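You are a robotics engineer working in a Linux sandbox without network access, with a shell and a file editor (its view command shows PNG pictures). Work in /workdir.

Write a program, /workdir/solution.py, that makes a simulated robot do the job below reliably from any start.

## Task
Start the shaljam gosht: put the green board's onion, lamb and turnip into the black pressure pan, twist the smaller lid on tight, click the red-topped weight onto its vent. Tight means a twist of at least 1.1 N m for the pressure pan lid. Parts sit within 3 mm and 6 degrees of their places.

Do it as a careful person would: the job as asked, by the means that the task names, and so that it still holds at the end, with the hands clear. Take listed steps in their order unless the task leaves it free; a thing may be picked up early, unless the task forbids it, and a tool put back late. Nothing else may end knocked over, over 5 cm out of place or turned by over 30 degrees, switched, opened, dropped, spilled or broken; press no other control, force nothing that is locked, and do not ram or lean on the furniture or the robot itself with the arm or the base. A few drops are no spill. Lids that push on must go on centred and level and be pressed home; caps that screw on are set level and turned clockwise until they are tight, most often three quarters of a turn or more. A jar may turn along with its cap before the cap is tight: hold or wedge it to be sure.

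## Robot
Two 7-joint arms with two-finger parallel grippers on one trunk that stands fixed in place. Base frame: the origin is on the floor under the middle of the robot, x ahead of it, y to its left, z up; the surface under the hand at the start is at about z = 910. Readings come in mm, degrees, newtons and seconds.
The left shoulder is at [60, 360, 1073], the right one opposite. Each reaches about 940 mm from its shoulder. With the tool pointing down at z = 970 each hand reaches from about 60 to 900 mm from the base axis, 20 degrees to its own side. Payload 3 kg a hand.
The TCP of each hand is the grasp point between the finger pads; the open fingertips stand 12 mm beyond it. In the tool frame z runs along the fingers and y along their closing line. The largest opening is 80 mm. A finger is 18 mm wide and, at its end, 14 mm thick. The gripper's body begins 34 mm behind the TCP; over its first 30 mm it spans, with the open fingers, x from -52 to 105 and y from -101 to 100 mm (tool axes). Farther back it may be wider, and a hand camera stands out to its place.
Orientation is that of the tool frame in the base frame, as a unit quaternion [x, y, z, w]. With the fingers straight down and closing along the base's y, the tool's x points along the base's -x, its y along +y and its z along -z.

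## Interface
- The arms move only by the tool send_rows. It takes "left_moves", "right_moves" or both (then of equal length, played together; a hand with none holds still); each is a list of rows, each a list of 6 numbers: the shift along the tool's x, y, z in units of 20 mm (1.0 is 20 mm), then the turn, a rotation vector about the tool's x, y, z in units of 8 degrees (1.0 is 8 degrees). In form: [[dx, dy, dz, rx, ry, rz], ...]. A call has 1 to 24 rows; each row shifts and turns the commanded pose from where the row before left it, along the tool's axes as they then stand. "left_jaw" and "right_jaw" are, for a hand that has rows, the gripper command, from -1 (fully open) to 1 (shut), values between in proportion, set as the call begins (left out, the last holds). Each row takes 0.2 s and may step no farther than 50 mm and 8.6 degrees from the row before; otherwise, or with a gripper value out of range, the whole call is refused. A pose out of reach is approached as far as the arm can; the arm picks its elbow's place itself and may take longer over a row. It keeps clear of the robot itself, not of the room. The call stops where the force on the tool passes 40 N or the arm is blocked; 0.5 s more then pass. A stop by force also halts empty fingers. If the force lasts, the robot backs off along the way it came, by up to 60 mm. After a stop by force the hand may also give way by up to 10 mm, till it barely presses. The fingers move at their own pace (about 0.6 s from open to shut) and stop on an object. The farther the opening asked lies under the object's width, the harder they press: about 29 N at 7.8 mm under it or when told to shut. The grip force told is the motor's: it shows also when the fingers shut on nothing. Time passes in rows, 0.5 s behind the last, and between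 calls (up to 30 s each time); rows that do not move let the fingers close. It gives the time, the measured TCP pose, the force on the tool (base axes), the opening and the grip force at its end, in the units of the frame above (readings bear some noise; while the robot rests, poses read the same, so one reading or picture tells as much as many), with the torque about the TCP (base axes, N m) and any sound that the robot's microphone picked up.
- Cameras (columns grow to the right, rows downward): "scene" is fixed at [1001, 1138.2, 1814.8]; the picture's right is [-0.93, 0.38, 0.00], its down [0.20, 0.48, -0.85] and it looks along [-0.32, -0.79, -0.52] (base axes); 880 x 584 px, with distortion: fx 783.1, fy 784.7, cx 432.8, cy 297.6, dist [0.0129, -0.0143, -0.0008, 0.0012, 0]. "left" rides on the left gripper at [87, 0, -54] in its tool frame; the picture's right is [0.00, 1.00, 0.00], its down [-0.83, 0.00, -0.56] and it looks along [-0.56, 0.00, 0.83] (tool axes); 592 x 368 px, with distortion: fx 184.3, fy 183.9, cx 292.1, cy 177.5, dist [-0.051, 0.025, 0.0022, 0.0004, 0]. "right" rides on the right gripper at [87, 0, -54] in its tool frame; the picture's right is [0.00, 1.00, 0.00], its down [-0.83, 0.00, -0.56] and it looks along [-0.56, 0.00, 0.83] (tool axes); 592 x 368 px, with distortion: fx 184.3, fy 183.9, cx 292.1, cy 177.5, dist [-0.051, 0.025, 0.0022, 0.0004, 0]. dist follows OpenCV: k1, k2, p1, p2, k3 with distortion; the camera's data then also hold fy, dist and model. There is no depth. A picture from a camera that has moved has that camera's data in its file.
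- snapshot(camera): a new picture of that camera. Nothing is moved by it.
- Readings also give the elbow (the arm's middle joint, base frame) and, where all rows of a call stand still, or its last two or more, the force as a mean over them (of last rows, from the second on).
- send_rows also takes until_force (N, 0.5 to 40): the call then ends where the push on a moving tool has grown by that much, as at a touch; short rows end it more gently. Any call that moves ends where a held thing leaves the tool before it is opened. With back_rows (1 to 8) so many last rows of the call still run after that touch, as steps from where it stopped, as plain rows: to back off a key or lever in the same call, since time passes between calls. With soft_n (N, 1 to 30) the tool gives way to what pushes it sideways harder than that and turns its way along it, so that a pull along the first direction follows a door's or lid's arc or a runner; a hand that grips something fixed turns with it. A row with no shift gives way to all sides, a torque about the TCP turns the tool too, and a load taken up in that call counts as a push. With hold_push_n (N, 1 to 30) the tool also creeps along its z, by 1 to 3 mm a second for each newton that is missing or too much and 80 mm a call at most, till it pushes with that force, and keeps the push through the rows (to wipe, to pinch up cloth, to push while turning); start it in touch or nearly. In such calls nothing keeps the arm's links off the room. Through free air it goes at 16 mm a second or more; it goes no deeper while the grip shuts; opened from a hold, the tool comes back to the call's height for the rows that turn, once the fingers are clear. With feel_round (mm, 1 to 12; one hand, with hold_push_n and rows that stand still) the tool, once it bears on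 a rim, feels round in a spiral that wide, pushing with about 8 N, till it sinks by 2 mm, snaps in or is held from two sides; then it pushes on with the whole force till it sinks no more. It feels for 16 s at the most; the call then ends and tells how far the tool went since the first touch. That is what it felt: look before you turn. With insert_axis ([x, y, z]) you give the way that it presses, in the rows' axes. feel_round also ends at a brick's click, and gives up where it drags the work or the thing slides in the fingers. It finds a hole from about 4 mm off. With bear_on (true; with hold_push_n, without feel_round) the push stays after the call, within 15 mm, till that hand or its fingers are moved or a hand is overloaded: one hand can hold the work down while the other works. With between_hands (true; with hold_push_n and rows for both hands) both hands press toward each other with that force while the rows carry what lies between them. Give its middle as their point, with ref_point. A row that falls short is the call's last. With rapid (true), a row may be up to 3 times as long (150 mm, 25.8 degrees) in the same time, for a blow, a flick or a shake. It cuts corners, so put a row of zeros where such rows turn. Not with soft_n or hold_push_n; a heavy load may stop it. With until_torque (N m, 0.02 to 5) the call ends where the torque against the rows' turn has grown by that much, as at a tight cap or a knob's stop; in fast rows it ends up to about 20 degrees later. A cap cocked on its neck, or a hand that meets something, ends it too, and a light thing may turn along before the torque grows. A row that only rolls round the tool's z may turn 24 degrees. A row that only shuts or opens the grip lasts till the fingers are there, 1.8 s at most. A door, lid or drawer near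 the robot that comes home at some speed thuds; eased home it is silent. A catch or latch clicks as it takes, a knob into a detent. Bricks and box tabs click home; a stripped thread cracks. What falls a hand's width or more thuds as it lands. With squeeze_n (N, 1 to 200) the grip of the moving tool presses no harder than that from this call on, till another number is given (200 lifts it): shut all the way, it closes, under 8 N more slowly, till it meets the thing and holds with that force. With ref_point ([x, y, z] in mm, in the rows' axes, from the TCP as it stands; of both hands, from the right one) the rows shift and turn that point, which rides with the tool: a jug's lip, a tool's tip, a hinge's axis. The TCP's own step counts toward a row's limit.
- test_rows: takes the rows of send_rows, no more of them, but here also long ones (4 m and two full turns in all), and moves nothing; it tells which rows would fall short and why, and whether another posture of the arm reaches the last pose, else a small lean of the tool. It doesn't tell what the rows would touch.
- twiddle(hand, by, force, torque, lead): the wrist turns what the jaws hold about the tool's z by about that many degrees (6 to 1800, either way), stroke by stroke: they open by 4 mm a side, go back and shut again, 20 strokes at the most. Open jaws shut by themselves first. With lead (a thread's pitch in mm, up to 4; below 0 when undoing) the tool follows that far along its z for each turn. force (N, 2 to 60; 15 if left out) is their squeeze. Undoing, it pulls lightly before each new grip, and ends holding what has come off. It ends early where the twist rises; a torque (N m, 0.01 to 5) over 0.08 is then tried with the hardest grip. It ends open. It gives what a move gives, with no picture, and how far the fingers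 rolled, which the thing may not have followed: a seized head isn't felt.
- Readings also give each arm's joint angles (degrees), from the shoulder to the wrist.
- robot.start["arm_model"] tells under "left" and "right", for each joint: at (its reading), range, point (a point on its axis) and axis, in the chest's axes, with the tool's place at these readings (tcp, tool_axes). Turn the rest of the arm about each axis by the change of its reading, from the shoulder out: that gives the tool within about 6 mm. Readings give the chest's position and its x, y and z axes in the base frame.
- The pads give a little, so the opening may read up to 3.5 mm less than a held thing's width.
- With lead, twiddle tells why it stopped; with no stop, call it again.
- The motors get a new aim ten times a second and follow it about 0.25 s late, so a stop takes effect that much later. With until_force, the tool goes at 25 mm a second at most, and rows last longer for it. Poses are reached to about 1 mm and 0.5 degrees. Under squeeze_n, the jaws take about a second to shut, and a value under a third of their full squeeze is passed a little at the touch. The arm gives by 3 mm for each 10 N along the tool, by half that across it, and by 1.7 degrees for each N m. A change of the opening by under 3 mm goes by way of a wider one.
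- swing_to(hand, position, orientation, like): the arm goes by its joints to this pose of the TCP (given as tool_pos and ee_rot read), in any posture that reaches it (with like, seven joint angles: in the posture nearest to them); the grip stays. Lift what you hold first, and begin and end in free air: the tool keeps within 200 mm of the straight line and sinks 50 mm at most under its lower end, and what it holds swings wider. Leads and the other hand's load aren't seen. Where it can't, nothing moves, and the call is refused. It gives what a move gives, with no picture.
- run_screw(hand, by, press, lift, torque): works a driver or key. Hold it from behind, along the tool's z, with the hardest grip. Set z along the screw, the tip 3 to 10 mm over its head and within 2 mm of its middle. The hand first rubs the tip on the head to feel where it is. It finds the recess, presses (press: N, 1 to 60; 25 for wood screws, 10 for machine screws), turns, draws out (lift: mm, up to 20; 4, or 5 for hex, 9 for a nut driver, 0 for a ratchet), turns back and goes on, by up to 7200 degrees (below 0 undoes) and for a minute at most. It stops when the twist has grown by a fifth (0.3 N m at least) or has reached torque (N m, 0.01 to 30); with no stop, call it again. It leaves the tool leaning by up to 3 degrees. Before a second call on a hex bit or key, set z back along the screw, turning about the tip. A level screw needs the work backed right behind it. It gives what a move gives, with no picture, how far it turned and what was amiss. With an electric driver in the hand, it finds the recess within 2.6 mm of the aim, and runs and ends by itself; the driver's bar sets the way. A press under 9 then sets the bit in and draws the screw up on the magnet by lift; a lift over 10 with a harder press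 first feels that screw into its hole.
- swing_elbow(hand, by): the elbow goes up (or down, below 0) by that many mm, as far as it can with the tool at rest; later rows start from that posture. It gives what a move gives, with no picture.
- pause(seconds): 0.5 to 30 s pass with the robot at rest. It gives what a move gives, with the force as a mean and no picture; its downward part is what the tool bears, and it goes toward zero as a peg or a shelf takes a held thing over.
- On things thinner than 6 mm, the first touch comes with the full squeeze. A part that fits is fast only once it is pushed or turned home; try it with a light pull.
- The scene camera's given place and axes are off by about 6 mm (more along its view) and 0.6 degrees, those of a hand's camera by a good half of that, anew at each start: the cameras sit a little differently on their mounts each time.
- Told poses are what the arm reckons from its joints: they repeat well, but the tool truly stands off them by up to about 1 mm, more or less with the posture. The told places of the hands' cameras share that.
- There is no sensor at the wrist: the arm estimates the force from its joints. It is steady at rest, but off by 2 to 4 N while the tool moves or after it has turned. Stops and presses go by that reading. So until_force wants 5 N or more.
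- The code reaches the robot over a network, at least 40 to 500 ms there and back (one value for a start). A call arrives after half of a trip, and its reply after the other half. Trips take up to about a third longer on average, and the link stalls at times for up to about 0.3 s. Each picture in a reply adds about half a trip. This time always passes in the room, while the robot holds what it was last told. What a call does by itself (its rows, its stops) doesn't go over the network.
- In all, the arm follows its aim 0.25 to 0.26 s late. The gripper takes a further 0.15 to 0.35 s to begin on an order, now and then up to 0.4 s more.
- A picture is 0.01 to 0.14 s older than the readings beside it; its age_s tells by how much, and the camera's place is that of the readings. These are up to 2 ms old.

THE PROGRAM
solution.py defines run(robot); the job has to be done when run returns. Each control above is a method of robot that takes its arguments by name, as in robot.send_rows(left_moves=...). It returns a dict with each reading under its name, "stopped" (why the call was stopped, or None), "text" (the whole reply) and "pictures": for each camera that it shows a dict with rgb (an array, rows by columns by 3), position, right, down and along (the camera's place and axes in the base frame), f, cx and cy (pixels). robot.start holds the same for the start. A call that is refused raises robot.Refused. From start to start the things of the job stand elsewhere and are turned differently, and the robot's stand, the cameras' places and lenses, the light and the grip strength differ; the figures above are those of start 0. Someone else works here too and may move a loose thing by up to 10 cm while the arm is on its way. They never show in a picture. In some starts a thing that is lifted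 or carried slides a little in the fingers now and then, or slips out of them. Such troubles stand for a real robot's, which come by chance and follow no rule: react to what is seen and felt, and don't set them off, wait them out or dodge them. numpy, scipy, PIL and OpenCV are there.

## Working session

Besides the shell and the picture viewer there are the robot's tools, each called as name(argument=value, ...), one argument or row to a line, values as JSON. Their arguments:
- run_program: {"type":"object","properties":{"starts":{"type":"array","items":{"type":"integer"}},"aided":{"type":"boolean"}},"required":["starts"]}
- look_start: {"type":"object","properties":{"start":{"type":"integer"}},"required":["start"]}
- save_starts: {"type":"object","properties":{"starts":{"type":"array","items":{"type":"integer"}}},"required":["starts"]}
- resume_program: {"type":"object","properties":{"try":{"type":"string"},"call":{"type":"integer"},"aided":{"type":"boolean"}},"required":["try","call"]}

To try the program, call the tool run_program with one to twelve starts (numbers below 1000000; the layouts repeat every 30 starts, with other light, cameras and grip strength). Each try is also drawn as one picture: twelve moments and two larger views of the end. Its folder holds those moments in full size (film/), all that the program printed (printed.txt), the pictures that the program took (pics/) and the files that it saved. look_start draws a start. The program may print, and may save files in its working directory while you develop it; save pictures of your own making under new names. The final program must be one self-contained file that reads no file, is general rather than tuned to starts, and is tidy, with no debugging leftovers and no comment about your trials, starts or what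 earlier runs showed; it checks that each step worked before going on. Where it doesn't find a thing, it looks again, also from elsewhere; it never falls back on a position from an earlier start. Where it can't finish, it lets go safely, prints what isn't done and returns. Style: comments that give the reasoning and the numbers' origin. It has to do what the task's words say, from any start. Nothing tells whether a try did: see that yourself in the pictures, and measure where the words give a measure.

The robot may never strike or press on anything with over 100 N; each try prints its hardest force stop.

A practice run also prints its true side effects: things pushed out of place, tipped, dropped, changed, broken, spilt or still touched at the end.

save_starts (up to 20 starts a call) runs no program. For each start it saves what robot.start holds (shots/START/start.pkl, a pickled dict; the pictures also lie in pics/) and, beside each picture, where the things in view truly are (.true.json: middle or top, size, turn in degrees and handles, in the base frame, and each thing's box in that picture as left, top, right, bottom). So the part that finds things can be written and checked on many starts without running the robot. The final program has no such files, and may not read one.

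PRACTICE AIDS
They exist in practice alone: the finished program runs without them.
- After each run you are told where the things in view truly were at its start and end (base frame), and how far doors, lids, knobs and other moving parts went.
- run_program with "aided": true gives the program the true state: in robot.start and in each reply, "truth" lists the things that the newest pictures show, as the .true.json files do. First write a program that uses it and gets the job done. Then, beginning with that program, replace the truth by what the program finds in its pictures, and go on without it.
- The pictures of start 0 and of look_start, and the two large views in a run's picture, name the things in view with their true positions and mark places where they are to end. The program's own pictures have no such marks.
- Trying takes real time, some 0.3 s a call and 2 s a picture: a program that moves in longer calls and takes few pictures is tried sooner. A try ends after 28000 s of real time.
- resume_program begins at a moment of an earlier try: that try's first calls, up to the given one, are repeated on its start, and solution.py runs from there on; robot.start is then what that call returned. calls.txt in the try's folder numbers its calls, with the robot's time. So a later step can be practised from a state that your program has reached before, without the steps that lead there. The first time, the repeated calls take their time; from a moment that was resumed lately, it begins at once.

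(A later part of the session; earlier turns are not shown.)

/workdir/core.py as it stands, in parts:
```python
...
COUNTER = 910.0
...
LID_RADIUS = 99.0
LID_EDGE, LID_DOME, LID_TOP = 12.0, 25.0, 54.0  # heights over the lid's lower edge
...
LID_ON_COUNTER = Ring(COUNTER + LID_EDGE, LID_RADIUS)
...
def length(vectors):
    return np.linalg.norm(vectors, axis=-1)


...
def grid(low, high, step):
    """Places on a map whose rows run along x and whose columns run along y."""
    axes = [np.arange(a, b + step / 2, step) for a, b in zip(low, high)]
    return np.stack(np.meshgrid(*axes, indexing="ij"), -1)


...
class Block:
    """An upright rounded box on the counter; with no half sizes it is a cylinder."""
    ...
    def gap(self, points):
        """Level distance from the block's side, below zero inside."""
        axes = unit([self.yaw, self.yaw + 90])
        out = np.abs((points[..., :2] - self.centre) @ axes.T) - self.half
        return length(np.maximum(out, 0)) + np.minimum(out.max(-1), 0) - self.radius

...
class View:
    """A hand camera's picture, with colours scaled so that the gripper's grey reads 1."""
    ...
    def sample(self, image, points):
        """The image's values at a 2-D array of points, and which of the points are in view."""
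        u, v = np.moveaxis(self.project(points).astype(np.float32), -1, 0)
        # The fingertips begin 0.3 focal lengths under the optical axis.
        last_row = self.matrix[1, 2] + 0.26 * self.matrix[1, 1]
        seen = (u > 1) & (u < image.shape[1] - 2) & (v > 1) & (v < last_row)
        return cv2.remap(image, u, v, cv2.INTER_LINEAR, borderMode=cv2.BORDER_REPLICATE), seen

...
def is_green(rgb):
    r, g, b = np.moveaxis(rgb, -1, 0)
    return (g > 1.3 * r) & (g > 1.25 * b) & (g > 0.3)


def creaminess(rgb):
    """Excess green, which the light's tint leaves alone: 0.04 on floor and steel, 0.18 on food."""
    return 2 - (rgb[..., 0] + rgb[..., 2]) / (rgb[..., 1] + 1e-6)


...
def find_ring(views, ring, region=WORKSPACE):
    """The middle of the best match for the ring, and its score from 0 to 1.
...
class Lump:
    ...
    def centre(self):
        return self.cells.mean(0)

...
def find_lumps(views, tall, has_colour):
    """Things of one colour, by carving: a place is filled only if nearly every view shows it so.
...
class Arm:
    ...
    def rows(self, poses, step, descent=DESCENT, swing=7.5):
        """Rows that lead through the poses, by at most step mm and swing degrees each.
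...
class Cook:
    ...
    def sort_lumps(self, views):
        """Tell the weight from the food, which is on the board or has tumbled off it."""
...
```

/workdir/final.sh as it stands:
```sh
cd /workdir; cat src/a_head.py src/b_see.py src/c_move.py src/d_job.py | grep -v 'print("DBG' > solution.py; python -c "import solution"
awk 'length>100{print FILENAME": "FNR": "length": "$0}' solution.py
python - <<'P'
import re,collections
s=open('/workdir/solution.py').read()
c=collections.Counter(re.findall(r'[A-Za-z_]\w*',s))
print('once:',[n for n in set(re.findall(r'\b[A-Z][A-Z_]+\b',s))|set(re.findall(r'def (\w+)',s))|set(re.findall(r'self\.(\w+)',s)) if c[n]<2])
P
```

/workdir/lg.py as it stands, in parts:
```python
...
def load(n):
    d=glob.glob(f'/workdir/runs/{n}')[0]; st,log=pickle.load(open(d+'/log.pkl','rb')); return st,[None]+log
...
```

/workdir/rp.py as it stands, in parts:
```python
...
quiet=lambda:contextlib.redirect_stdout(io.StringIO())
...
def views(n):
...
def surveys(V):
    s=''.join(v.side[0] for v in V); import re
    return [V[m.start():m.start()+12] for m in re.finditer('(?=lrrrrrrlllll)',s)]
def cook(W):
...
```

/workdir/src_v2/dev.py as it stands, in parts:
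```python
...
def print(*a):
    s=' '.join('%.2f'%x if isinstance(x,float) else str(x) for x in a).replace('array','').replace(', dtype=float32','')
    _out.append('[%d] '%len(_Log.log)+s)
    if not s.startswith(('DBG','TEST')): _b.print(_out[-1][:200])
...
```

View /workdir/runs/029_start358/film.png

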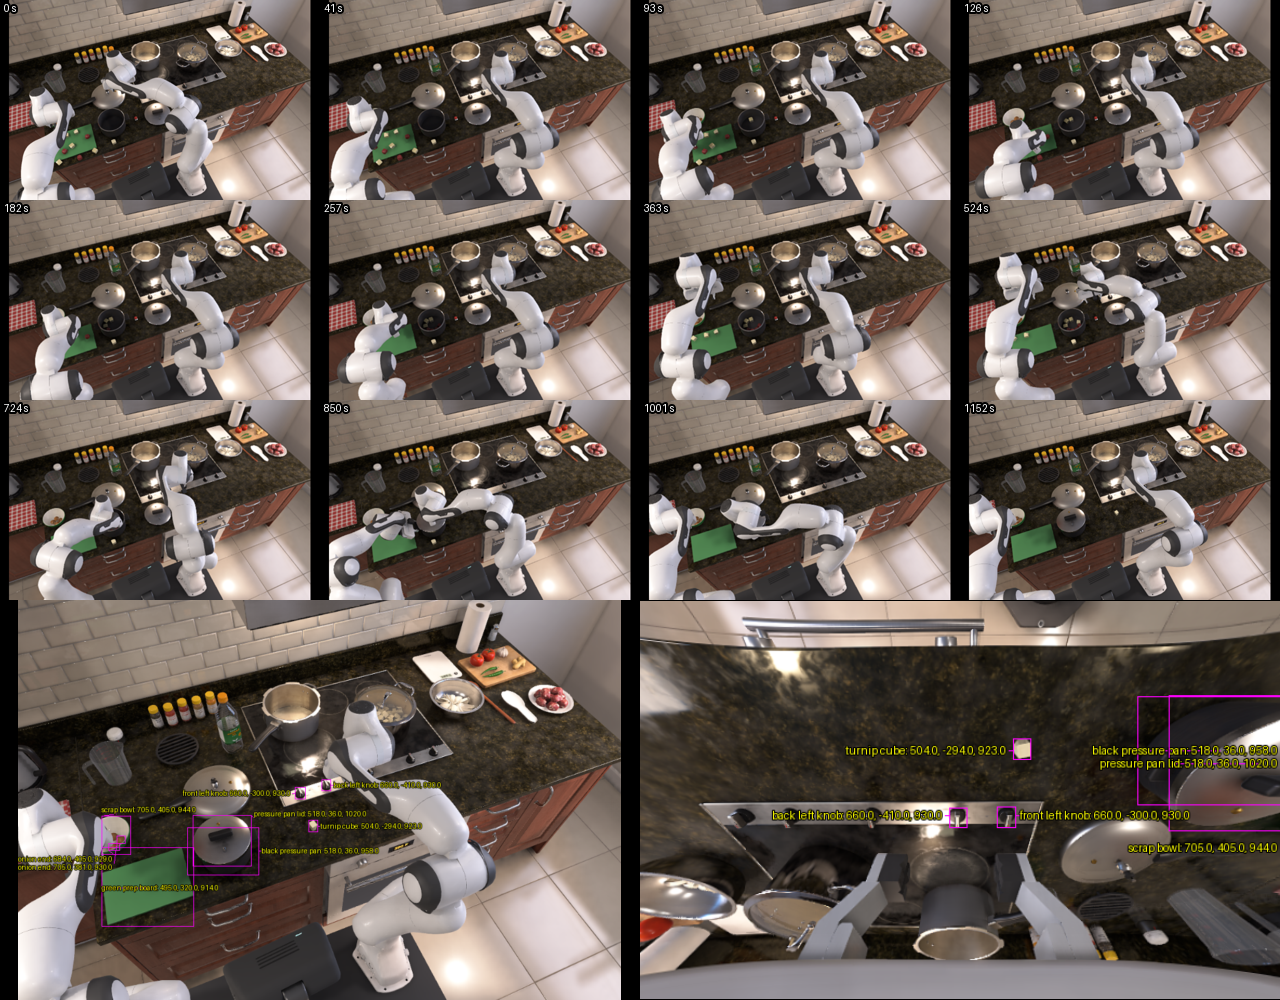

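```bash
cd /workdir && cp -r src src_v3 && cp solution.py solution_v3.py && cat rp.py && cat sh2.py && ls runs/029_start358 && ls runs/029_start358/pics | grep png | wc -l && ls runs/029_start358/pics | grep png | head -80 | tr '\n' ' '; head -5 runs/029_start358/calls.txt
```

```text
"""views of any run from its pics folder, calibrated (cached)"""
import glob,json,os,sys,cv2,pickle,io,contextlib,numpy as np
from core import *
np.set_printoptions(precision=2,suppress=True,linewidth=200,legacy='1.25')
quiet=lambda:contextlib.redirect_stdout(io.StringIO())
def pics(n):
    P={}
    for f in sorted(glob.glob(f'/workdir/runs/{n}/pics/*t.png')):
        b=os.path.basename(f)[:-4]; p=json.load(open(f[:-3]+'json')); p['rgb']=cv2.imread(f)[...,::-1].copy(); P[b]=p
    return P
def views(n):
    P=pics(n); grey={s:np.median(P['000_'+s]['rgb'][-6:,250:340].reshape(-1,3),0) for s in ('left','right')}
    V=[]
    for b,p in P.items():
        if b[:3]=='000': continue
        v=View(p,grey[b[4:]],np.zeros(6)); v.name=b; v.side=b[4:]; v.greyv=grey[v.side]; V.append(v)
    f=f'/workdir/tmp/mount_{n}.pkl'
    if os.path.exists(f): M=pickle.load(open(f,'rb'))
    else:
        R=V[2:7]; L=V[7:12]; c=R[2].position[:2]-[20,0]; d=L[0].position[:2]-[0,-150]
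        M=dict(right=calibrate(R,grid(c+[-180,-330],c+[130,300],1.25)),left=calibrate(L,grid(d+[-170,-300],d+[300,170],1.25)))
        pickle.dump(M,open(f,'wb'))
    for v in V: v.remount(M[v.side])
    return V
def surveys(V):
    s=''.join(v.side[0] for v in V); import re
    return [V[m.start():m.start()+12] for m in re.finditer('(?=lrrrrrrlllll)',s)]
def cook(W):
    c=Cook.__new__(Cook); c.misses=[]; c.rim=PAN_RIM
    c.board=find_board([v for v in W if v.side=='left']); c.pan=fit_ring(W[2],PAN_RIM,find_ring(W,PAN_RIM)[0])[0]; c.ear=find_ears(W,c.pan); c.lid=find_ring(W,LID_ON_COUNTER)[0]
    c.bystanders=[]
    for ring,top in BYSTANDERS:
        centre,score=find_ring(W,ring)
        if score>.42: c.bystanders.append(Block(centre,top,ring.radius+3))
    return c
import sys,glob,cv2,numpy as np,os
d='runs/'+sys.argv[1]; L=sorted(glob.glob(d+'/pics/*_%s.png'%sys.argv[2])); idx=eval(sys.argv[3]); cols=int(sys.argv[4]) if len(sys.argv)>4 else 3
ims=[]
for i in idx:
    im=cv2.imread(L[i])[:260]; cv2.putText(im,os.path.basename(L[i]),(4,20),0,.6,(0,255,255),2); ims.append(im)
while len(ims)%cols: ims.append(ims[0]*0)
cv2.imwrite('tmp.png',np.vstack([np.hstack(ims[i:i+cols]) for i in range(0,len(ims),cols)]))
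calls.txt
film
film.png
pics
printed.txt
solution.py
206
000_left.png 000_right.png 000_scene.png 002_left.png 004_right.png 007_right.png 009_right.png 012_right.png 014_right.png 017_right.png 022_left.png 025_left.png 027_left.png 030_left.png 032_left.png 035_left.png 041_left.png 048_left.png 054_left.png 059_left.png 066_left.png 072_left.png 075_left.png 082_left.png 084_left.png 091_left.png 095_left.png 101_left.png 106_left.png 110_left.png 116_left.png 122_left.png 127_left.png 133_left.png 139_left.png 146_left.png 152_left.png 157_left.png 161_left.png 165_left.png 167_right.png 169_right.png 172_right.png 174_right.png 176_right.png 178_right.png 183_left.png 185_left.png 187_left.png 189_left.png 192_left.png 194_left.png 201_left.png 205_left.png 208_right.png 210_right.png 212_right.png 214_right.png 216_right.png 218_right.png 223_left.png 225_left.png 227_left.png 229_left.png 231_left.png 234_left.png 243_left.png 249_left.png 255_left.png 259_left.png 262_right.png 264_right.png 266_right.png 268_right.png 270_right.png 272_right.png 277_left.png 279_left.png 281_left.png 283_left.png 1 1.6 s send_rows
2 1.8 s snapshot
3 3.7 s send_rows
4 3.9 s snapshot
5 6.7 s send_rows
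```

```bash
cd /workdir && cat core.py | head -5; cat mk.sh; cat > t30.py <<'E'
from rp import *
n=sys.argv[1]
with quiet(): V=views(n)
print('grey',V[0].greyv,V[1].greyv)
for W in surveys(V):
    with quiet():
        c=cook(W)
        tall=c.tall()+[Block(c.lid,COUNTER+LID_DOME,LID_RADIUS+8)]
        lumps=[l for col in (is_pale,is_red) for l in find_lumps(W,tall,col) if c.board.gap(l.centre)<150 or length(l.centre-c.pan)<320]
        c.sort_lumps(W)
    print('survey',W[0].name,'pan',c.pan,'weight',c.weight and c.weight.centre,len(c.pieces))
    for l in lumps: print('   ',l.centre.round(),l.area,l.rgb,'red' if l.red else 'pale','food' if l.is_food else '-', 'cream %.3f'%creaminess(l.rgb),'bulk %.0f'%(l.area*l.rgb[1]/l.rgb[0]))
E
sh mk.sh >/dev/null; python t30.py 029_start358; sh final.sh
```

```text
"""Start the shaljam gosht: fill the pressure pan, twist its lid tight, click the weight on.

The left hand moves the food and then steadies the pan; the right hand works the lid and the
weight. Everything is found with the two hand cameras. Lengths are in mm and angles in degrees,
in the base frame. Sizes of things were measured on the things themselves.
cd /workdir; cat src/a_head.py src/b_see.py src/c_move.py src/d_job.py > core.py; cat core.py src/dev.py $1 > solution.py; python -c "import solution"
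grey [117. 115. 107.] [149. 150. 155.]
survey 002_left pan [518.64  36.56] weight [ 509.98 -129.35] 10
    [376. 199.] 864.0 [1.71 1.58 1.27] pale food cream 0.117 bulk 800
    [372. 429.] 500.0 [1.9  1.77 1.43] pale food cream 0.111 bulk 463
    [388.  65.] 612.0 [1.59 1.51 1.3 ] pale - cream 0.083 bulk 579
    [394. 425.] 200.0 [1.52 1.42 1.17] pale - cream 0.103 bulk 187
    [461. 329.] 1224.0 [1.73 1.62 1.28] pale food cream 0.138 bulk 1146
    [555. 289.] 956.0 [1.61 1.57 1.34] pale food cream 0.126 bulk 934
    [557. 355.] 1292.0 [1.83 1.76 1.47] pale food cream 0.123 bulk 1243
    [563. 438.] 1212.0 [1.92 1.83 1.61] pale food cream 0.072 bulk 1156
    [367. 297.] 852.0 [1.04 0.52 0.54] red food cream -1.038 bulk 425
    [440. 382.] 824.0 [1.12 0.54 0.55] red food cream -1.071 bulk 400
    [495. 222.] 692.0 [0.91 0.46 0.46] red food cream -0.938 bulk 354
    [498. 442.] 916.0 [1.15 0.55 0.56] red food cream -1.084 bulk 443
    [ 510. -129.] 428.0 [0.96 0.32 0.29] red food cream -1.890 bulk 143
survey 165_left pan [518.98  36.6 ] weight [ 509.92 -129.49] 2
    [387.  64.] 224.0 [1.89 1.77 1.54] pale - cream 0.063 bulk 210
    [555. 291.] 776.0 [1.47 1.46 1.21] pale food cream 0.165 bulk 770
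    [557. 355.] 1232.0 [1.72 1.68 1.41] pale food cream 0.137 bulk 1204
    [563. 438.] 1252.0 [1.87 1.78 1.57] pale - cream 0.064 bulk 1191
    [ 510. -129.] 424.0 [1.02 0.33 0.3 ] red food cream -1.940 bulk 139
survey 205_left pan [518.62  36.57] weight [ 509.61 -129.41] 2
    [386.  67.] 380.0 [1.93 1.8  1.57] pale - cream 0.051 bulk 353
    [556. 296.] 508.0 [1.25 1.3  1.02] pale food cream 0.251 bulk 528
    [555. 355.] 1092.0 [1.88 1.77 1.49] pale food cream 0.090 bulk 1027
    [563. 438.] 1160.0 [1.86 1.78 1.56] pale - cream 0.076 bulk 1109
    [ 510. -129.] 432.0 [0.99 0.33 0.29] red food cream -1.895 bulk 144
survey 259_left pan [518.88  36.53] weight [ 510.73 -129.47] 3
    [388.  65.] 588.0 [1.57 1.5  1.25] pale food cream 0.118 bulk 561
    [556. 355.] 1176.0 [1.69 1.63 1.36] pale food cream 0.131 bulk 1135
    [563. 438.] 1228.0 [1.82 1.76 1.55] pale food cream 0.091 bulk 1190
    [ 511. -129.] 408.0 [1.   0.33 0.3 ] red food cream -1.895 bulk 136
survey 299_left pan [518.77  36.33] weight [ 509.88 -129.42] 2
    [555. 354.] 1060.0 [1.59 1.52 1.29] pale food cream 0.101 bulk 1012
    [563. 438.] 1216.0 [1.76 1.7  1.49] pale food cream 0.087 bulk 1174
    [ 510. -129.] 416.0 [0.98 0.33 0.3 ] red food cream -1.842 bulk 141
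survey 339_left pan [518.53  36.85] weight [ 509.79 -130.37] 2
    [556. 355.] 1120.0 [1.63 1.56 1.33] pale food cream 0.111 bulk 1075
    [561. 437.] 912.0 [1.8  1.73 1.5 ] pale food cream 0.097 bulk 878
    [ 510. -130.] 416.0 [1.   0.33 0.3 ] red food cream -1.898 bulk 139
survey 411_left pan [518.96  36.76] weight None 0
once: ['BORDER_REPLICATE', 'BORDER_CONSTANT', 'TM_CCOEFF_NORMED', 'INTER_LINEAR']
```

```bash
cd /workdir && python - <<'E'
import cv2,numpy as np,os
d='runs/029_start358/pics/'
N=['000_left','000_right','002_left','022_left','157_left','161_left','194_left','201_left']
ims=[]
for n in N:
    im=cv2.imread(d+n+'.png'); print(n,np.median(im[-6:,250:340].reshape(-1,3),0)[::-1]); cv2.putText(im,n,(4,20),0,.6,(0,255,255),2); ims.append(im)
cv2.imwrite('tmp.png',np.vstack([np.hstack(ims[i:i+2]) for i in range(0,8,2)]))
E
ls runs/029_start358/pics | grep png | sed -n 80,150p | tr '\n' ' '
```

```text
000_left [117. 115. 107.]
000_right [149. 150. 155.]
002_left [104. 101.  97.]
022_left [130. 129. 127.]
157_left [122. 123. 125.]
161_left [107. 113.  90.]
194_left [105. 106.  91.]
201_left [ 93. 108.  86.]
283_left.png 285_left.png 288_left.png 295_left.png 299_left.png 301_right.png 303_right.png 305_right.png 308_right.png 310_right.png 312_right.png 316_left.png 318_left.png 320_left.png 322_left.png 325_left.png 327_left.png 334_left.png 339_left.png 341_right.png 343_right.png 345_right.png 347_right.png 349_right.png 351_right.png 356_left.png 358_left.png 360_left.png 362_left.png 364_left.png 366_left.png 371_left.png 376_left.png 381_left.png 391_left.png 396_left.png 400_left.png 405_left.png 411_left.png 413_right.png 415_right.png 417_right.png 419_right.png 421_right.png 423_right.png 427_left.png 429_left.png 431_left.png 434_left.png 436_left.png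 441_right.png 444_right.png 450_right.png 456_right.png 489_right.png 491_right.png 493_right.png 495_right.png 497_right.png 499_right.png 501_right.png 504_right.png 521_right.png 524_right.png 526_right.png 528_right.png 530_right.png 532_right.png 534_right.png 536_right.png 540_right.png 
```

View /workdir/tmp.png

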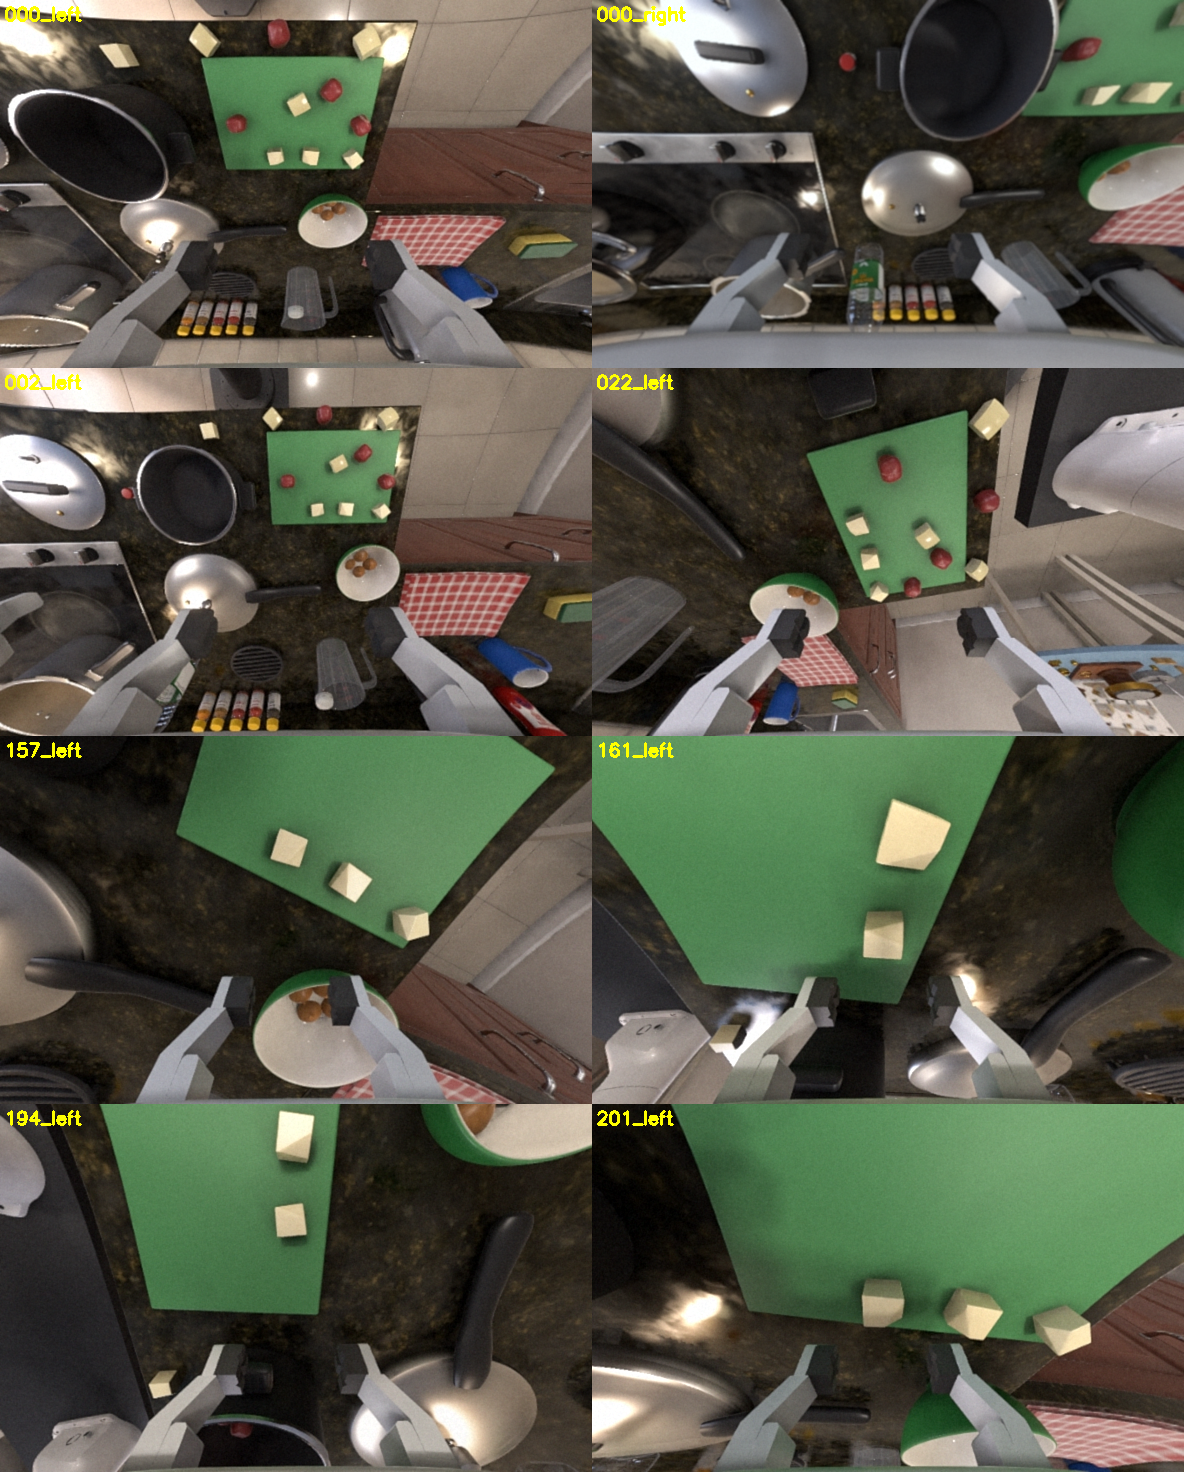

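```bash
cd /workdir && cat > t31.py <<'E'
from rp import *
n=sys.argv[1]
with quiet(): V=views(n)
print('grey',V[0].greyv,V[1].greyv)
for W in surveys(V)[eval(sys.argv[2])]:
    with quiet():
        c=cook(W)
        c.lid=max((find_ring([v],LID_ON_COUNTER) for v in W[:2]),key=lambda f:f[1])[0]
        tall=c.tall()+[Block(c.lid,COUNTER+LID_DOME,LID_RADIUS+8)]
        lumps=[l for col in (is_pale,is_red) for l in find_lumps(W,tall,col) if c.board.gap(l.centre)<180 or length(l.centre-c.pan)<350]
        c.sort_lumps(W)
    print('survey',W[0].name,'pan',c.pan,'weight',c.weight and c.weight.centre,len(c.pieces),[b.centre for b in c.bystanders])
    for l in lumps: print('   ',l.centre.round(),l.area,l.rgb,'red' if l.red else 'pale','food' if l.is_food else '-', 'cream %.3f'%creaminess(l.rgb),'bulk %.0f'%(l.area*l.rgb[1]/l.rgb[0]),'gap %.0f'%c.board.gap(l.centre))
E
python t31.py 029_start358 'slice(5,6)'; python t31.py 029_start359 'slice(0,3)'
python - <<'E'
import cv2,numpy as np,os
d='runs/029_start358/pics/'
N=['339_left','356_left','358_left','360_left','362_left','364_left','396_left','400_left']
ims=[]
for n in N:
    im=cv2.imread(d+n+'.png')[:250];  cv2.putText(im,n,(4,20),0,.6,(0,255,255),2); ims.append(im)
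cv2.imwrite('tmp.png',np.vstack([np.hstack(ims[i:i+2]) for i in range(0,8,2)]))
E
```

```text
grey [117. 115. 107.] [149. 150. 155.]
survey 339_left pan [518.53  36.85] weight [ 509.79 -130.37] 2 [array([705., 405.]), array([782.5, -10. ])]
    [556. 355.] 1120.0 [1.63 1.56 1.33] pale food cream 0.111 bulk 1075 gap -38
    [561. 437.] 912.0 [1.8  1.73 1.5 ] pale food cream 0.097 bulk 878 gap -23
    [ 510. -130.] 416.0 [1.   0.33 0.3 ] red food cream -1.898 bulk 139 gap 310
grey [167. 168. 170.] [144. 140. 139.]
survey 002_left pan [556.73 -67.03] weight [ 484.2 -241.8] 10 [array([752.5, 305. ]), array([ 832.5, -112.5])]
    [421. 281.] 1284.0 [1.28 1.22 0.94] pale food cream 0.184 bulk 1227 gap 23
    [421. 183.] 1012.0 [1.61 1.57 1.39] pale - cream 0.084 bulk 984 gap 23
    [425.  40.] 1056.0 [1.44 1.41 1.24] pale food cream 0.099 bulk 1033 gap 44
    [497.  87.] 1076.0 [1.23 1.19 0.92] pale food cream 0.196 bulk 1042 gap -7
    [601. 358.] 1264.0 [1.31 1.29 1.09] pale food cream 0.135 bulk 1240 gap -2
    [607. 254.] 1228.0 [1.4  1.37 1.12] pale food cream 0.162 bulk 1205 gap -37
    [ 632. -360.] 484.0 [0.43 0.4  0.31] pale - cream 0.147 bulk 446 gap 440
    [662. 125.] 1320.0 [1.18 1.12 0.86] pale food cream 0.186 bulk 1259 gap 18
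    [452. 359.] 1004.0 [0.79 0.39 0.38] red food cream -0.987 bulk 498 gap -1
    [ 484. -242.] 284.0 [1.2  0.43 0.42] red food cream -1.726 bulk 103 gap 322
    [535. 237.] 620.0 [0.77 0.4  0.38] red food cream -0.891 bulk 320 gap -91
    [539. 173.] 680.0 [0.8  0.4  0.38] red food cream -0.971 bulk 336 gap -93
    [544. 122.] 676.0 [0.84 0.43 0.42] red food cream -0.917 bulk 347 gap -42
survey 204_left pan [556.94 -67.09] weight [ 484.2 -241.8] 1 [array([752.5, 305. ]), array([ 832.5, -112.5])]
    [420. 183.] 1008.0 [2.09 2.07 1.77] pale food cream 0.135 bulk 998 gap 26
    [ 633. -361.] 328.0 [0.44 0.4  0.3 ] pale - cream 0.132 bulk 297 gap 439
    [ 484. -242.] 284.0 [1.17 0.42 0.4 ] red food cream -1.778 bulk 101 gap 320
survey 249_left pan [556.93 -66.76] weight [ 484.13 -242.35] 0 [array([752.5, 305. ]), array([ 830., -110.])]
    [ 632. -357.] 604.0 [0.44 0.41 0.32] pale - cream 0.129 bulk 555 gap 435
    [ 484. -242.] 300.0 [1.21 0.44 0.42] red food cream -1.725 bulk 108 gap 320
```

View /workdir/tmp.png

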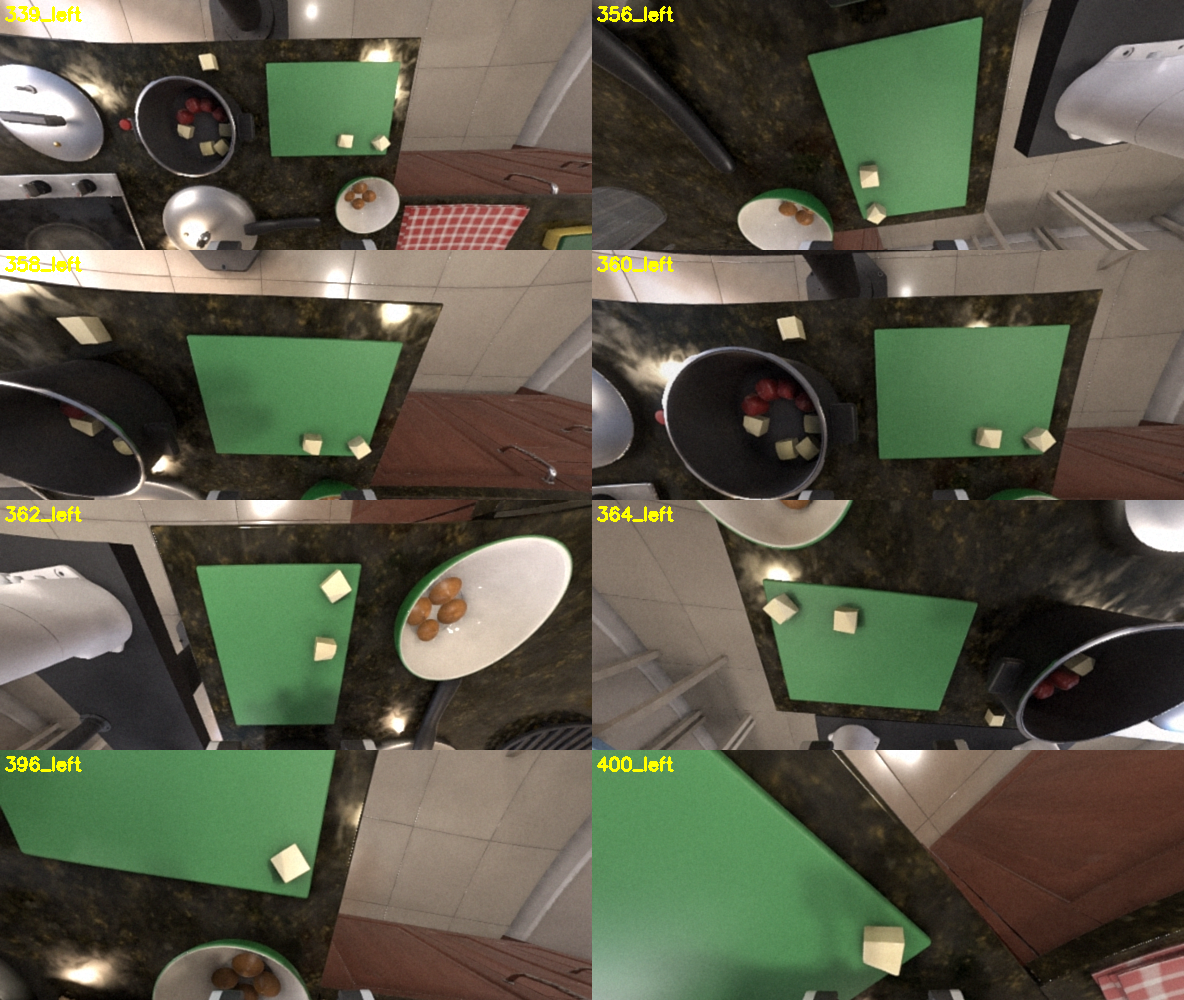

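```bash
cd /workdir && ls shots | wc -l; ls runs | wc -l; cat > t32.py <<'E'
from rp import *
F=sorted(glob.glob('shots/*/pics/*t.png'))+sorted(glob.glob('runs/02[349]*/pics/000_*t.png'))
print(len(F))
acc=[]; rows=[]
for f in F:
    p=json.load(open(f[:-3]+'json')); p['rgb']=cv2.imread(f)[...,::-1].copy()
    v=View(p,np.ones(3)*255*1.0,np.zeros(6))
    g=grid((0.2,-1.4),(1.2,1.4),1/180)
    pts=v.position+100*(g[...,1:2]*v.axes[0]+g[...,0:1]*v.axes[1]+v.axes[2])
    im=v.sample(p['rgb'],pts)[0]; acc.append(im)
    rows.append(((367-p['cy'])/p['fy'],f,np.median(p['rgb'][-6:,250:340].reshape(-1,3),0)))
rows.sort(key=lambda r:r[0])
for r in rows[:12]+rows[-2:]: print(r)
A=np.array(acc,float)
cv2.imwrite('tmp.png',cv2.resize(np.vstack([A.mean(0),np.clip(A.std(0)*4,0,255)])[...,::-1],None,fx=2,fy=2))
E
python t32.py
```

```text
50
110
160
(1.0304513322457858, 'shots/0/pics/000_left.png', array([140., 132., 128.]))
(1.0304513322457858, 'shots/0/pics/000_right.png', array([92., 85., 82.]))
(1.0304513322457858, 'shots/1/pics/000_left.png', array([162., 162., 165.]))
(1.0304513322457858, 'shots/1/pics/000_right.png', array([150., 152., 158.]))
(1.0304513322457858, 'shots/10/pics/000_left.png', array([159., 162., 164.]))
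(1.0304513322457858, 'shots/10/pics/000_right.png', array([166., 156., 153.]))
(1.0304513322457858, 'shots/1020/pics/000_left.png', array([175., 167., 166.]))
(1.0304513322457858, 'shots/1020/pics/000_right.png', array([144., 137., 135.]))
(1.0304513322457858, 'shots/1021/pics/000_left.png', array([192., 177., 173.]))
(1.0304513322457858, 'shots/1021/pics/000_right.png', array([170., 159., 154.]))
(1.0304513322457858, 'shots/1022/pics/000_left.png', array([182., 174., 172.]))
(1.0304513322457858, 'shots/1022/pics/000_right.png', array([147., 138., 138.]))
(1.0304513322457858, 'runs/029_start359/pics/000_left.png', array([167., 168., 170.]))
(1.0304513322457858, 'runs/029_start359/pics/000_right.png', array([144., 140., 139.]))[ WARN:0@4.019] global loadsave.cpp:1063 imwrite_ Unsupported depth image for selected encoder is fallbacked to CV_8U.
```

View /workdir/tmp.png

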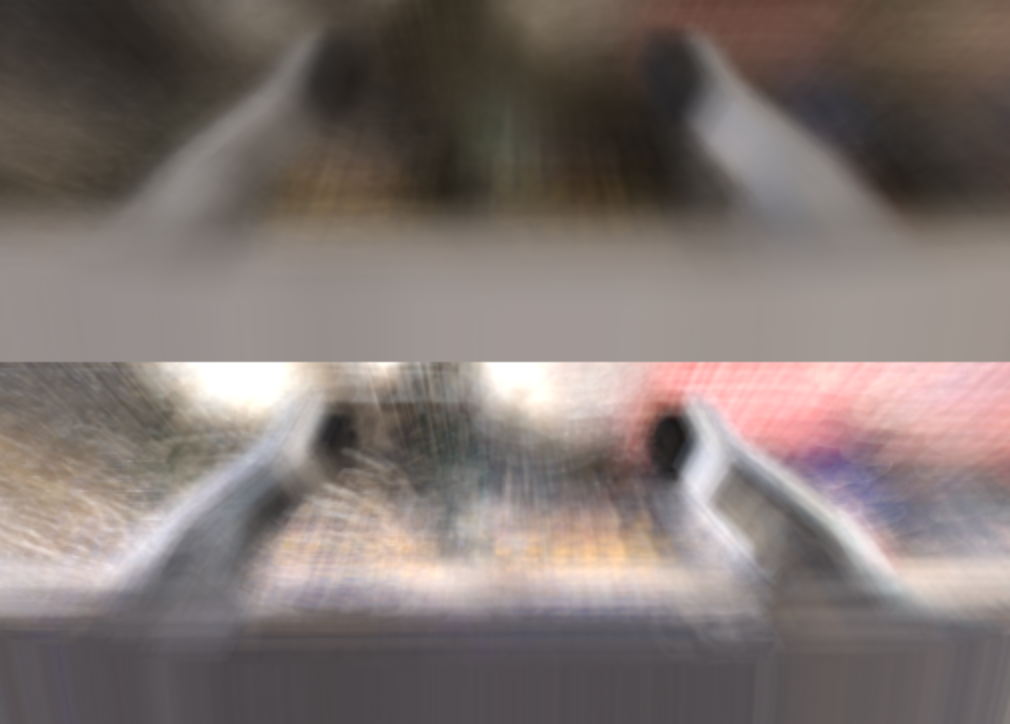

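```bash
cd /workdir && cat > t33.py <<'E'
from rp import *
F=sorted(glob.glob('shots/*/pics/*t.png'))+sorted(glob.glob('runs/02[349]*/pics/000_*t.png'))
R=[];ims=[]
for f in F:
    p=json.load(open(f[:-3]+'json')); p['rgb']=im=cv2.imread(f)[...,::-1].copy()
    palm=np.median(im[-6:,250:340].reshape(-1,3),0)
    a=im[280:305,145:170].reshape(-1,3); b=im[280:305,415:440].reshape(-1,3)
    v=View(p,np.median(np.r_[a,b],0),np.zeros(6))
    g=is_green(v.rgb[:220]); board=np.median(im[:220][g],0) if g.sum()>3000 else np.full(3,np.nan)
    R.append([palm,np.median(a,0),np.median(b,0),np.median(np.r_[a,b],0),(np.median(a,0)+np.median(b,0))/2,board])
    im=im.copy(); cv2.rectangle(im,(145,280),(170,305),(255,0,0));cv2.rectangle(im,(415,280),(440,305),(255,0,0)); ims.append(im[220:,:,::-1])
R=np.array(R)
pc=lambda x:np.nanpercentile(x,[0,2,10,50,90,98,100]).round(3).tolist()
for ref,rn in ((0,'palm'),(5,'board')):
  for i,n in enumerate(['palm','fa','fb','fab','fmean']):
    if i==ref: continue
    q=R[:,i]/R[:,ref]; print(n,'/',rn,'g',pc(q[:,1]),'cream',pc(creaminess(q)),'r/b',pc(q[:,0]/q[:,2]))
q=R[:,4,1]/R[:,0,1]; o=np.argsort(q); print([(F[i],round(q[i],2)) for i in list(o[:4])+list(o[-6:])])
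sel=[ims[i] for i in list(o[:4])+list(o[-6:])]
cv2.imwrite('tmp.png',np.vstack([np.hstack(sel[i:i+2]) for i in range(0,10,2)]))
E
python t33.py
```

```text
fa / palm g [0.479, 0.512, 0.563, 0.733, 0.975, 1.08, 1.103] cream [-0.091, -0.037, -0.005, 0.02, 0.043, 0.056, 0.072] r/b [0.899, 0.944, 0.968, 1.037, 1.112, 1.148, 1.201]
fb / palm g [0.628, 0.695, 0.78, 0.945, 1.19, 1.427, 1.65] cream [-0.116, -0.093, -0.042, -0.004, 0.019, 0.028, 0.036] r/b [0.735, 0.794, 0.858, 0.934, 0.987, 1.024, 1.072]
fab / palm g [0.6, 0.645, 0.733, 0.893, 1.086, 1.243, 1.383] cream [-0.119, -0.1, -0.044, 0.003, 0.025, 0.036, 0.048] r/b [0.746, 0.827, 0.878, 0.948, 0.982, 1.014, 1.091]
fmean / palm g [0.586, 0.641, 0.709, 0.841, 1.033, 1.183, 1.332] cream [-0.098, -0.064, -0.024, 0.007, 0.022, 0.032, 0.039] r/b [0.799, 0.878, 0.928, 0.973, 1.015, 1.044, 1.062]
palm / board g [0.68, 0.844, 0.932, 1.103, 1.248, 1.399, 1.636] cream [-1.394, -1.358, -1.312, -1.199, -1.027, -0.955, -0.907] r/b [0.857, 0.912, 0.942, 1.0, 1.049, 1.125, 1.282]
fa / board g [0.569, 0.598, 0.65, 0.76, 1.09, 1.227, 1.482] cream [-1.428, -1.333, -1.295, -1.168, -0.973, -0.887, -0.874] r/b [0.89, 0.907, 0.933, 1.03, 1.144, 1.173, 1.21]
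fb / board g [0.725, 0.777, 0.872, 1.021, 1.259, 1.529, 1.616] cream [-1.472, -1.384, -1.331, -1.211, -1.031, -0.949, -0.909] r/b [0.759, 0.795, 0.854, 0.926, 0.995, 1.029, 1.063]
fab / board g [0.66, 0.725, 0.806, 0.97, 1.17, 1.262, 1.482] cream [-1.486, -1.443, -1.333, -1.197, -1.014, -0.938, -0.89] r/b [0.797, 0.823, 0.884, 0.933, 0.999, 1.04, 1.127]
fmean / board g [0.708, 0.725, 0.778, 0.918, 1.144, 1.22, 1.514] cream [-1.434, -1.352, -1.317, -1.193, -1.01, -0.921, -0.899] r/b [0.82, 0.876, 0.911, 0.978, 1.037, 1.064, 1.12]
[('runs/023_start313/pics/000_left.png', 0.59), ('runs/023_start311/pics/000_left.png', 0.59), ('shots/1020/pics/000_left.png', 0.63), ('runs/029_start357/pics/000_left.png', 0.64), ('runs/024_start332/pics/000_right.png', 1.13), ('shots/6/pics/000_right.png', 1.16), ('shots/1027/pics/000_right.png', 1.19), ('runs/023_start314/pics/000_right.png', 1.21), ('shots/0/pics/000_right.png', 1.3), ('runs/029_start359/pics/000_right.png', 1.33)]
```

View /workdir/tmp.png

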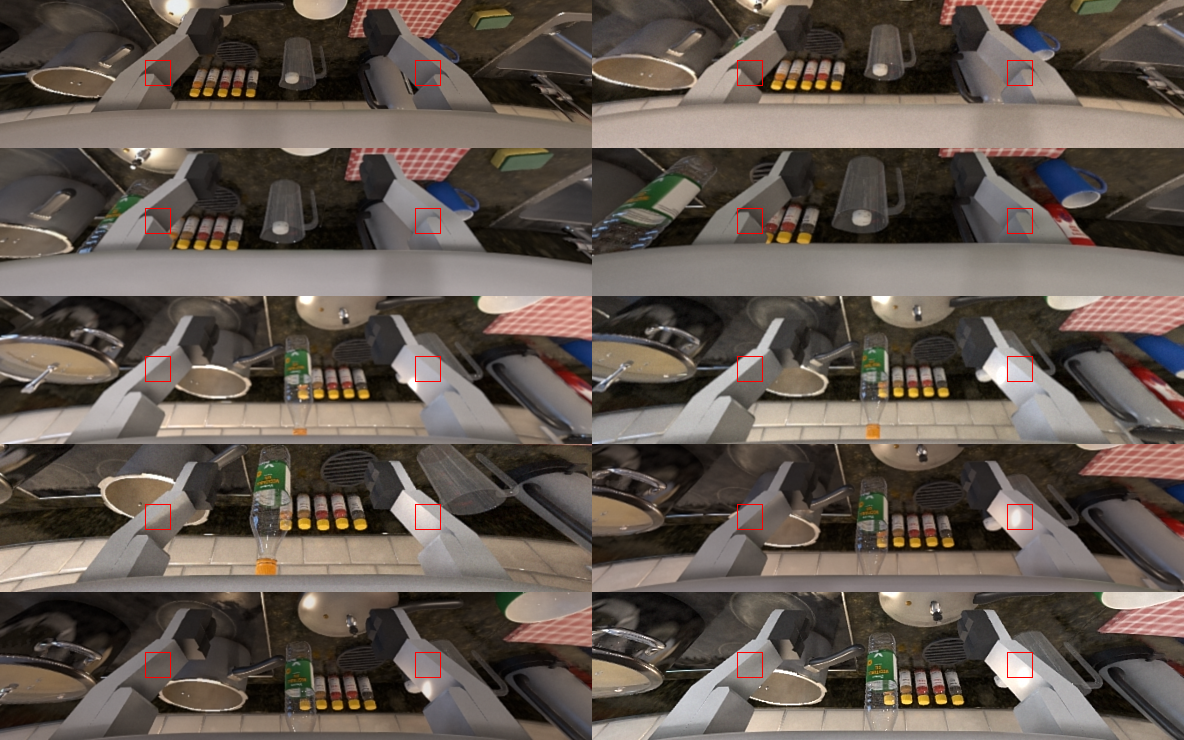

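```bash
cd /workdir && cat >> t33.py <<'E'
print('board g',pc(R[:,5,1]),np.isnan(R[:,5,1]).sum(),'left',pc(R[0::2,5,1]),'right',pc(R[1::2,5,1]))
print('palm g',pc(R[:,0,1]),'left',pc(R[0::2,0,1]),'right',pc(R[1::2,0,1]))
for i,n in enumerate(['palm','fa','fb','fab','fmean']): print(n,'raw cream',pc(creaminess(R[:,i])),'r/g',pc(R[:,i,0]/R[:,i,1]),'b/g',pc(R[:,i,2]/R[:,i,1]))
E
python t33.py | tail -7; ls shots/0/pics; python -c "
import json;t=json.load(open('/workdir/shots/0/pics/000_left.true.json'));print(str(t)[:700])"; cat t19.py | head -30; ls runs | tr '\n' ' '
```

```text
board g [94.0, 104.32, 115.8, 137.0, 162.0, 175.84, 193.0] 1 left [94.0, 107.16, 115.0, 134.5, 162.0, 175.62, 193.0] right [102.0, 103.56, 118.6, 138.0, 159.0, 175.44, 193.0]
palm g [85.0, 115.54, 126.0, 150.0, 174.0, 194.28, 219.0] left [106.0, 113.74, 125.35, 151.0, 176.1, 197.52, 219.0] right [85.0, 120.16, 132.9, 148.0, 173.0, 186.36, 218.0]
palm raw cream [-0.096, -0.081, -0.065, -0.032, 0.0, 0.023, 0.054] r/g [0.981, 0.988, 1.014, 1.059, 1.099, 1.144, 1.168] b/g [0.826, 0.89, 0.933, 0.977, 1.016, 1.04, 1.063]
fa raw cream [-0.08, -0.065, -0.051, -0.014, 0.019, 0.045, 0.053] r/g [0.954, 0.982, 1.006, 1.064, 1.13, 1.168, 1.21] b/g [0.827, 0.869, 0.896, 0.95, 1.0, 1.025, 1.057]
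fb raw cream [-0.104, -0.093, -0.076, -0.04, 0.0, 0.018, 0.025] r/g [0.942, 0.954, 0.975, 1.018, 1.063, 1.089, 1.126] b/g [0.917, 0.945, 0.97, 1.018, 1.066, 1.08, 1.107]
fab raw cream [-0.15, -0.111, -0.071, -0.036, 0.0, 0.023, 0.041] r/g [0.945, 0.953, 0.984, 1.023, 1.073, 1.098, 1.131] b/g [0.916, 0.934, 0.956, 1.013, 1.051, 1.102, 1.136]
fmean raw cream [-0.086, -0.074, -0.061, -0.03, 0.006, 0.024, 0.031] r/g [0.958, 0.973, 0.996, 1.041, 1.082, 1.113, 1.14] b/g [0.901, 0.922, 0.951, 0.988, 1.027, 1.045, 1.067]
000_left.json
000_left.png
000_left.true.json
000_right.json
000_right.png
000_right.true.json
000_scene.json
000_scene.png
000_scene.true.json
{'time_s': 0.0, 'things': [{'name': 'black pressure pan', 'centre': [517.0, -99.0, 958.0], 'size': [244.0, 186.0, 95.0], 'yaw': 87.0, 'tilt': 0, 'foot_top_z': [910.0, 1005.0], 'handles': [[512.0, -207.0, 975.0], [522.0, 9.0, 975.0]], 'box': [-26, 26, 165, 154]}, {'name': 'onion wedge', 'centre': [426.0, 332.0, 932.0], 'size': [29.0, 28.0, 27.0], 'yaw': -58.0, 'tilt': 0, 'foot_top_z': [919.0, 946.0], 'box': [315, 28, 337, 55]}, {'name': 'onion wedge', 'centre': [552.0, 308.0, 932.0], 'size': [29.0, 26.0, 27.0], 'yaw': 8.0, 'tilt': 0, 'foot_top_z': [919.0, 946.0], 'box': [303, 105, 316, 123]}, {'name': 'onion wedge', 'centre': [610.0, 141.0, 928.0], 'size': [29.0, 26.0, 27.0], 'yaw': -140.0, '
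import glob,cv2,numpy as np,re,sys
R={}
for d in glob.glob('runs/*/pics')+glob.glob('shots/*/pics'):
    n=int(re.findall(r'(\d+)/pics',d)[0]); o=[]
    try:
        for s in ('left','right'):
            im=cv2.imread(f'{d}/000_{s}.png')[...,::-1]; o.append(np.median(im[-6:,250:340].reshape(-1,3),0))
    except TypeError: continue
    R[n]=o
print(len(R))
for k,s in enumerate(('left','right')):
    o=sorted(R,key=lambda n:R[n][k][1]); print(s,'dark',[(n,int(R[n][k][1])) for n in o[:7]],'bright',[(n,int(R[n][k][1])) for n in o[-9:]],'median',R[o[len(o)//2]][k][1])
    o=sorted(R,key=lambda n:R[n][k][0]/R[n][k][2]); print('  r/b',[(n,round(float(R[n][k][0]/R[n][k][2]),2)) for n in o[:4]+o[-4:]])
003_start0 004_start0 005_start0 006_start0 007_start3 008_start0 009_start0 009_start23 009_start4 009_start9 010_start0 011_start4 012_start28 012_start6 012_start9 013_start120 013_start121 013_start122 013_start123 013_start124 013_start125 013_start126 013_start127 013_start128 013_start129 013_start130 013_start131 014_start128 014_start132 014_start133 014_start134 014_start135 014_start136 014_start137 014_start138 014_start139 014_start140 014_start141 014_start143 015_start150 015_start151 015_start152 015_start154 015_start155 015_start157 016_start181 016_start182 016_start185 016_start187 016_start190 016_start191 016_start202 016_start204 016_start205 016_start206 016_start207 016_start209 017_start187 018_start210 018_start211 018_start212 018_start213 018_start215 018_start220 019_start210 019_start212 019_start215 019_start217 019_start236 020_start150 020_start182 020_start209 020_start212 020_start217 020_start236 021_start209 022_start209 023_start300 023_start301 023_start303 023_start307 023_start308 023_start311 023_start313 023_start314 023_start316 023_start319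 024_start332 024_start334 024_start335 024_start336 024_start339 024_start340 024_start342 024_start345 024_start347 024_start348 026_start335 027_start339 028_start209 029_start350 029_start351 029_start352 029_start353 029_start354 029_start355 029_start356 029_start357 029_start358 029_start359 
```

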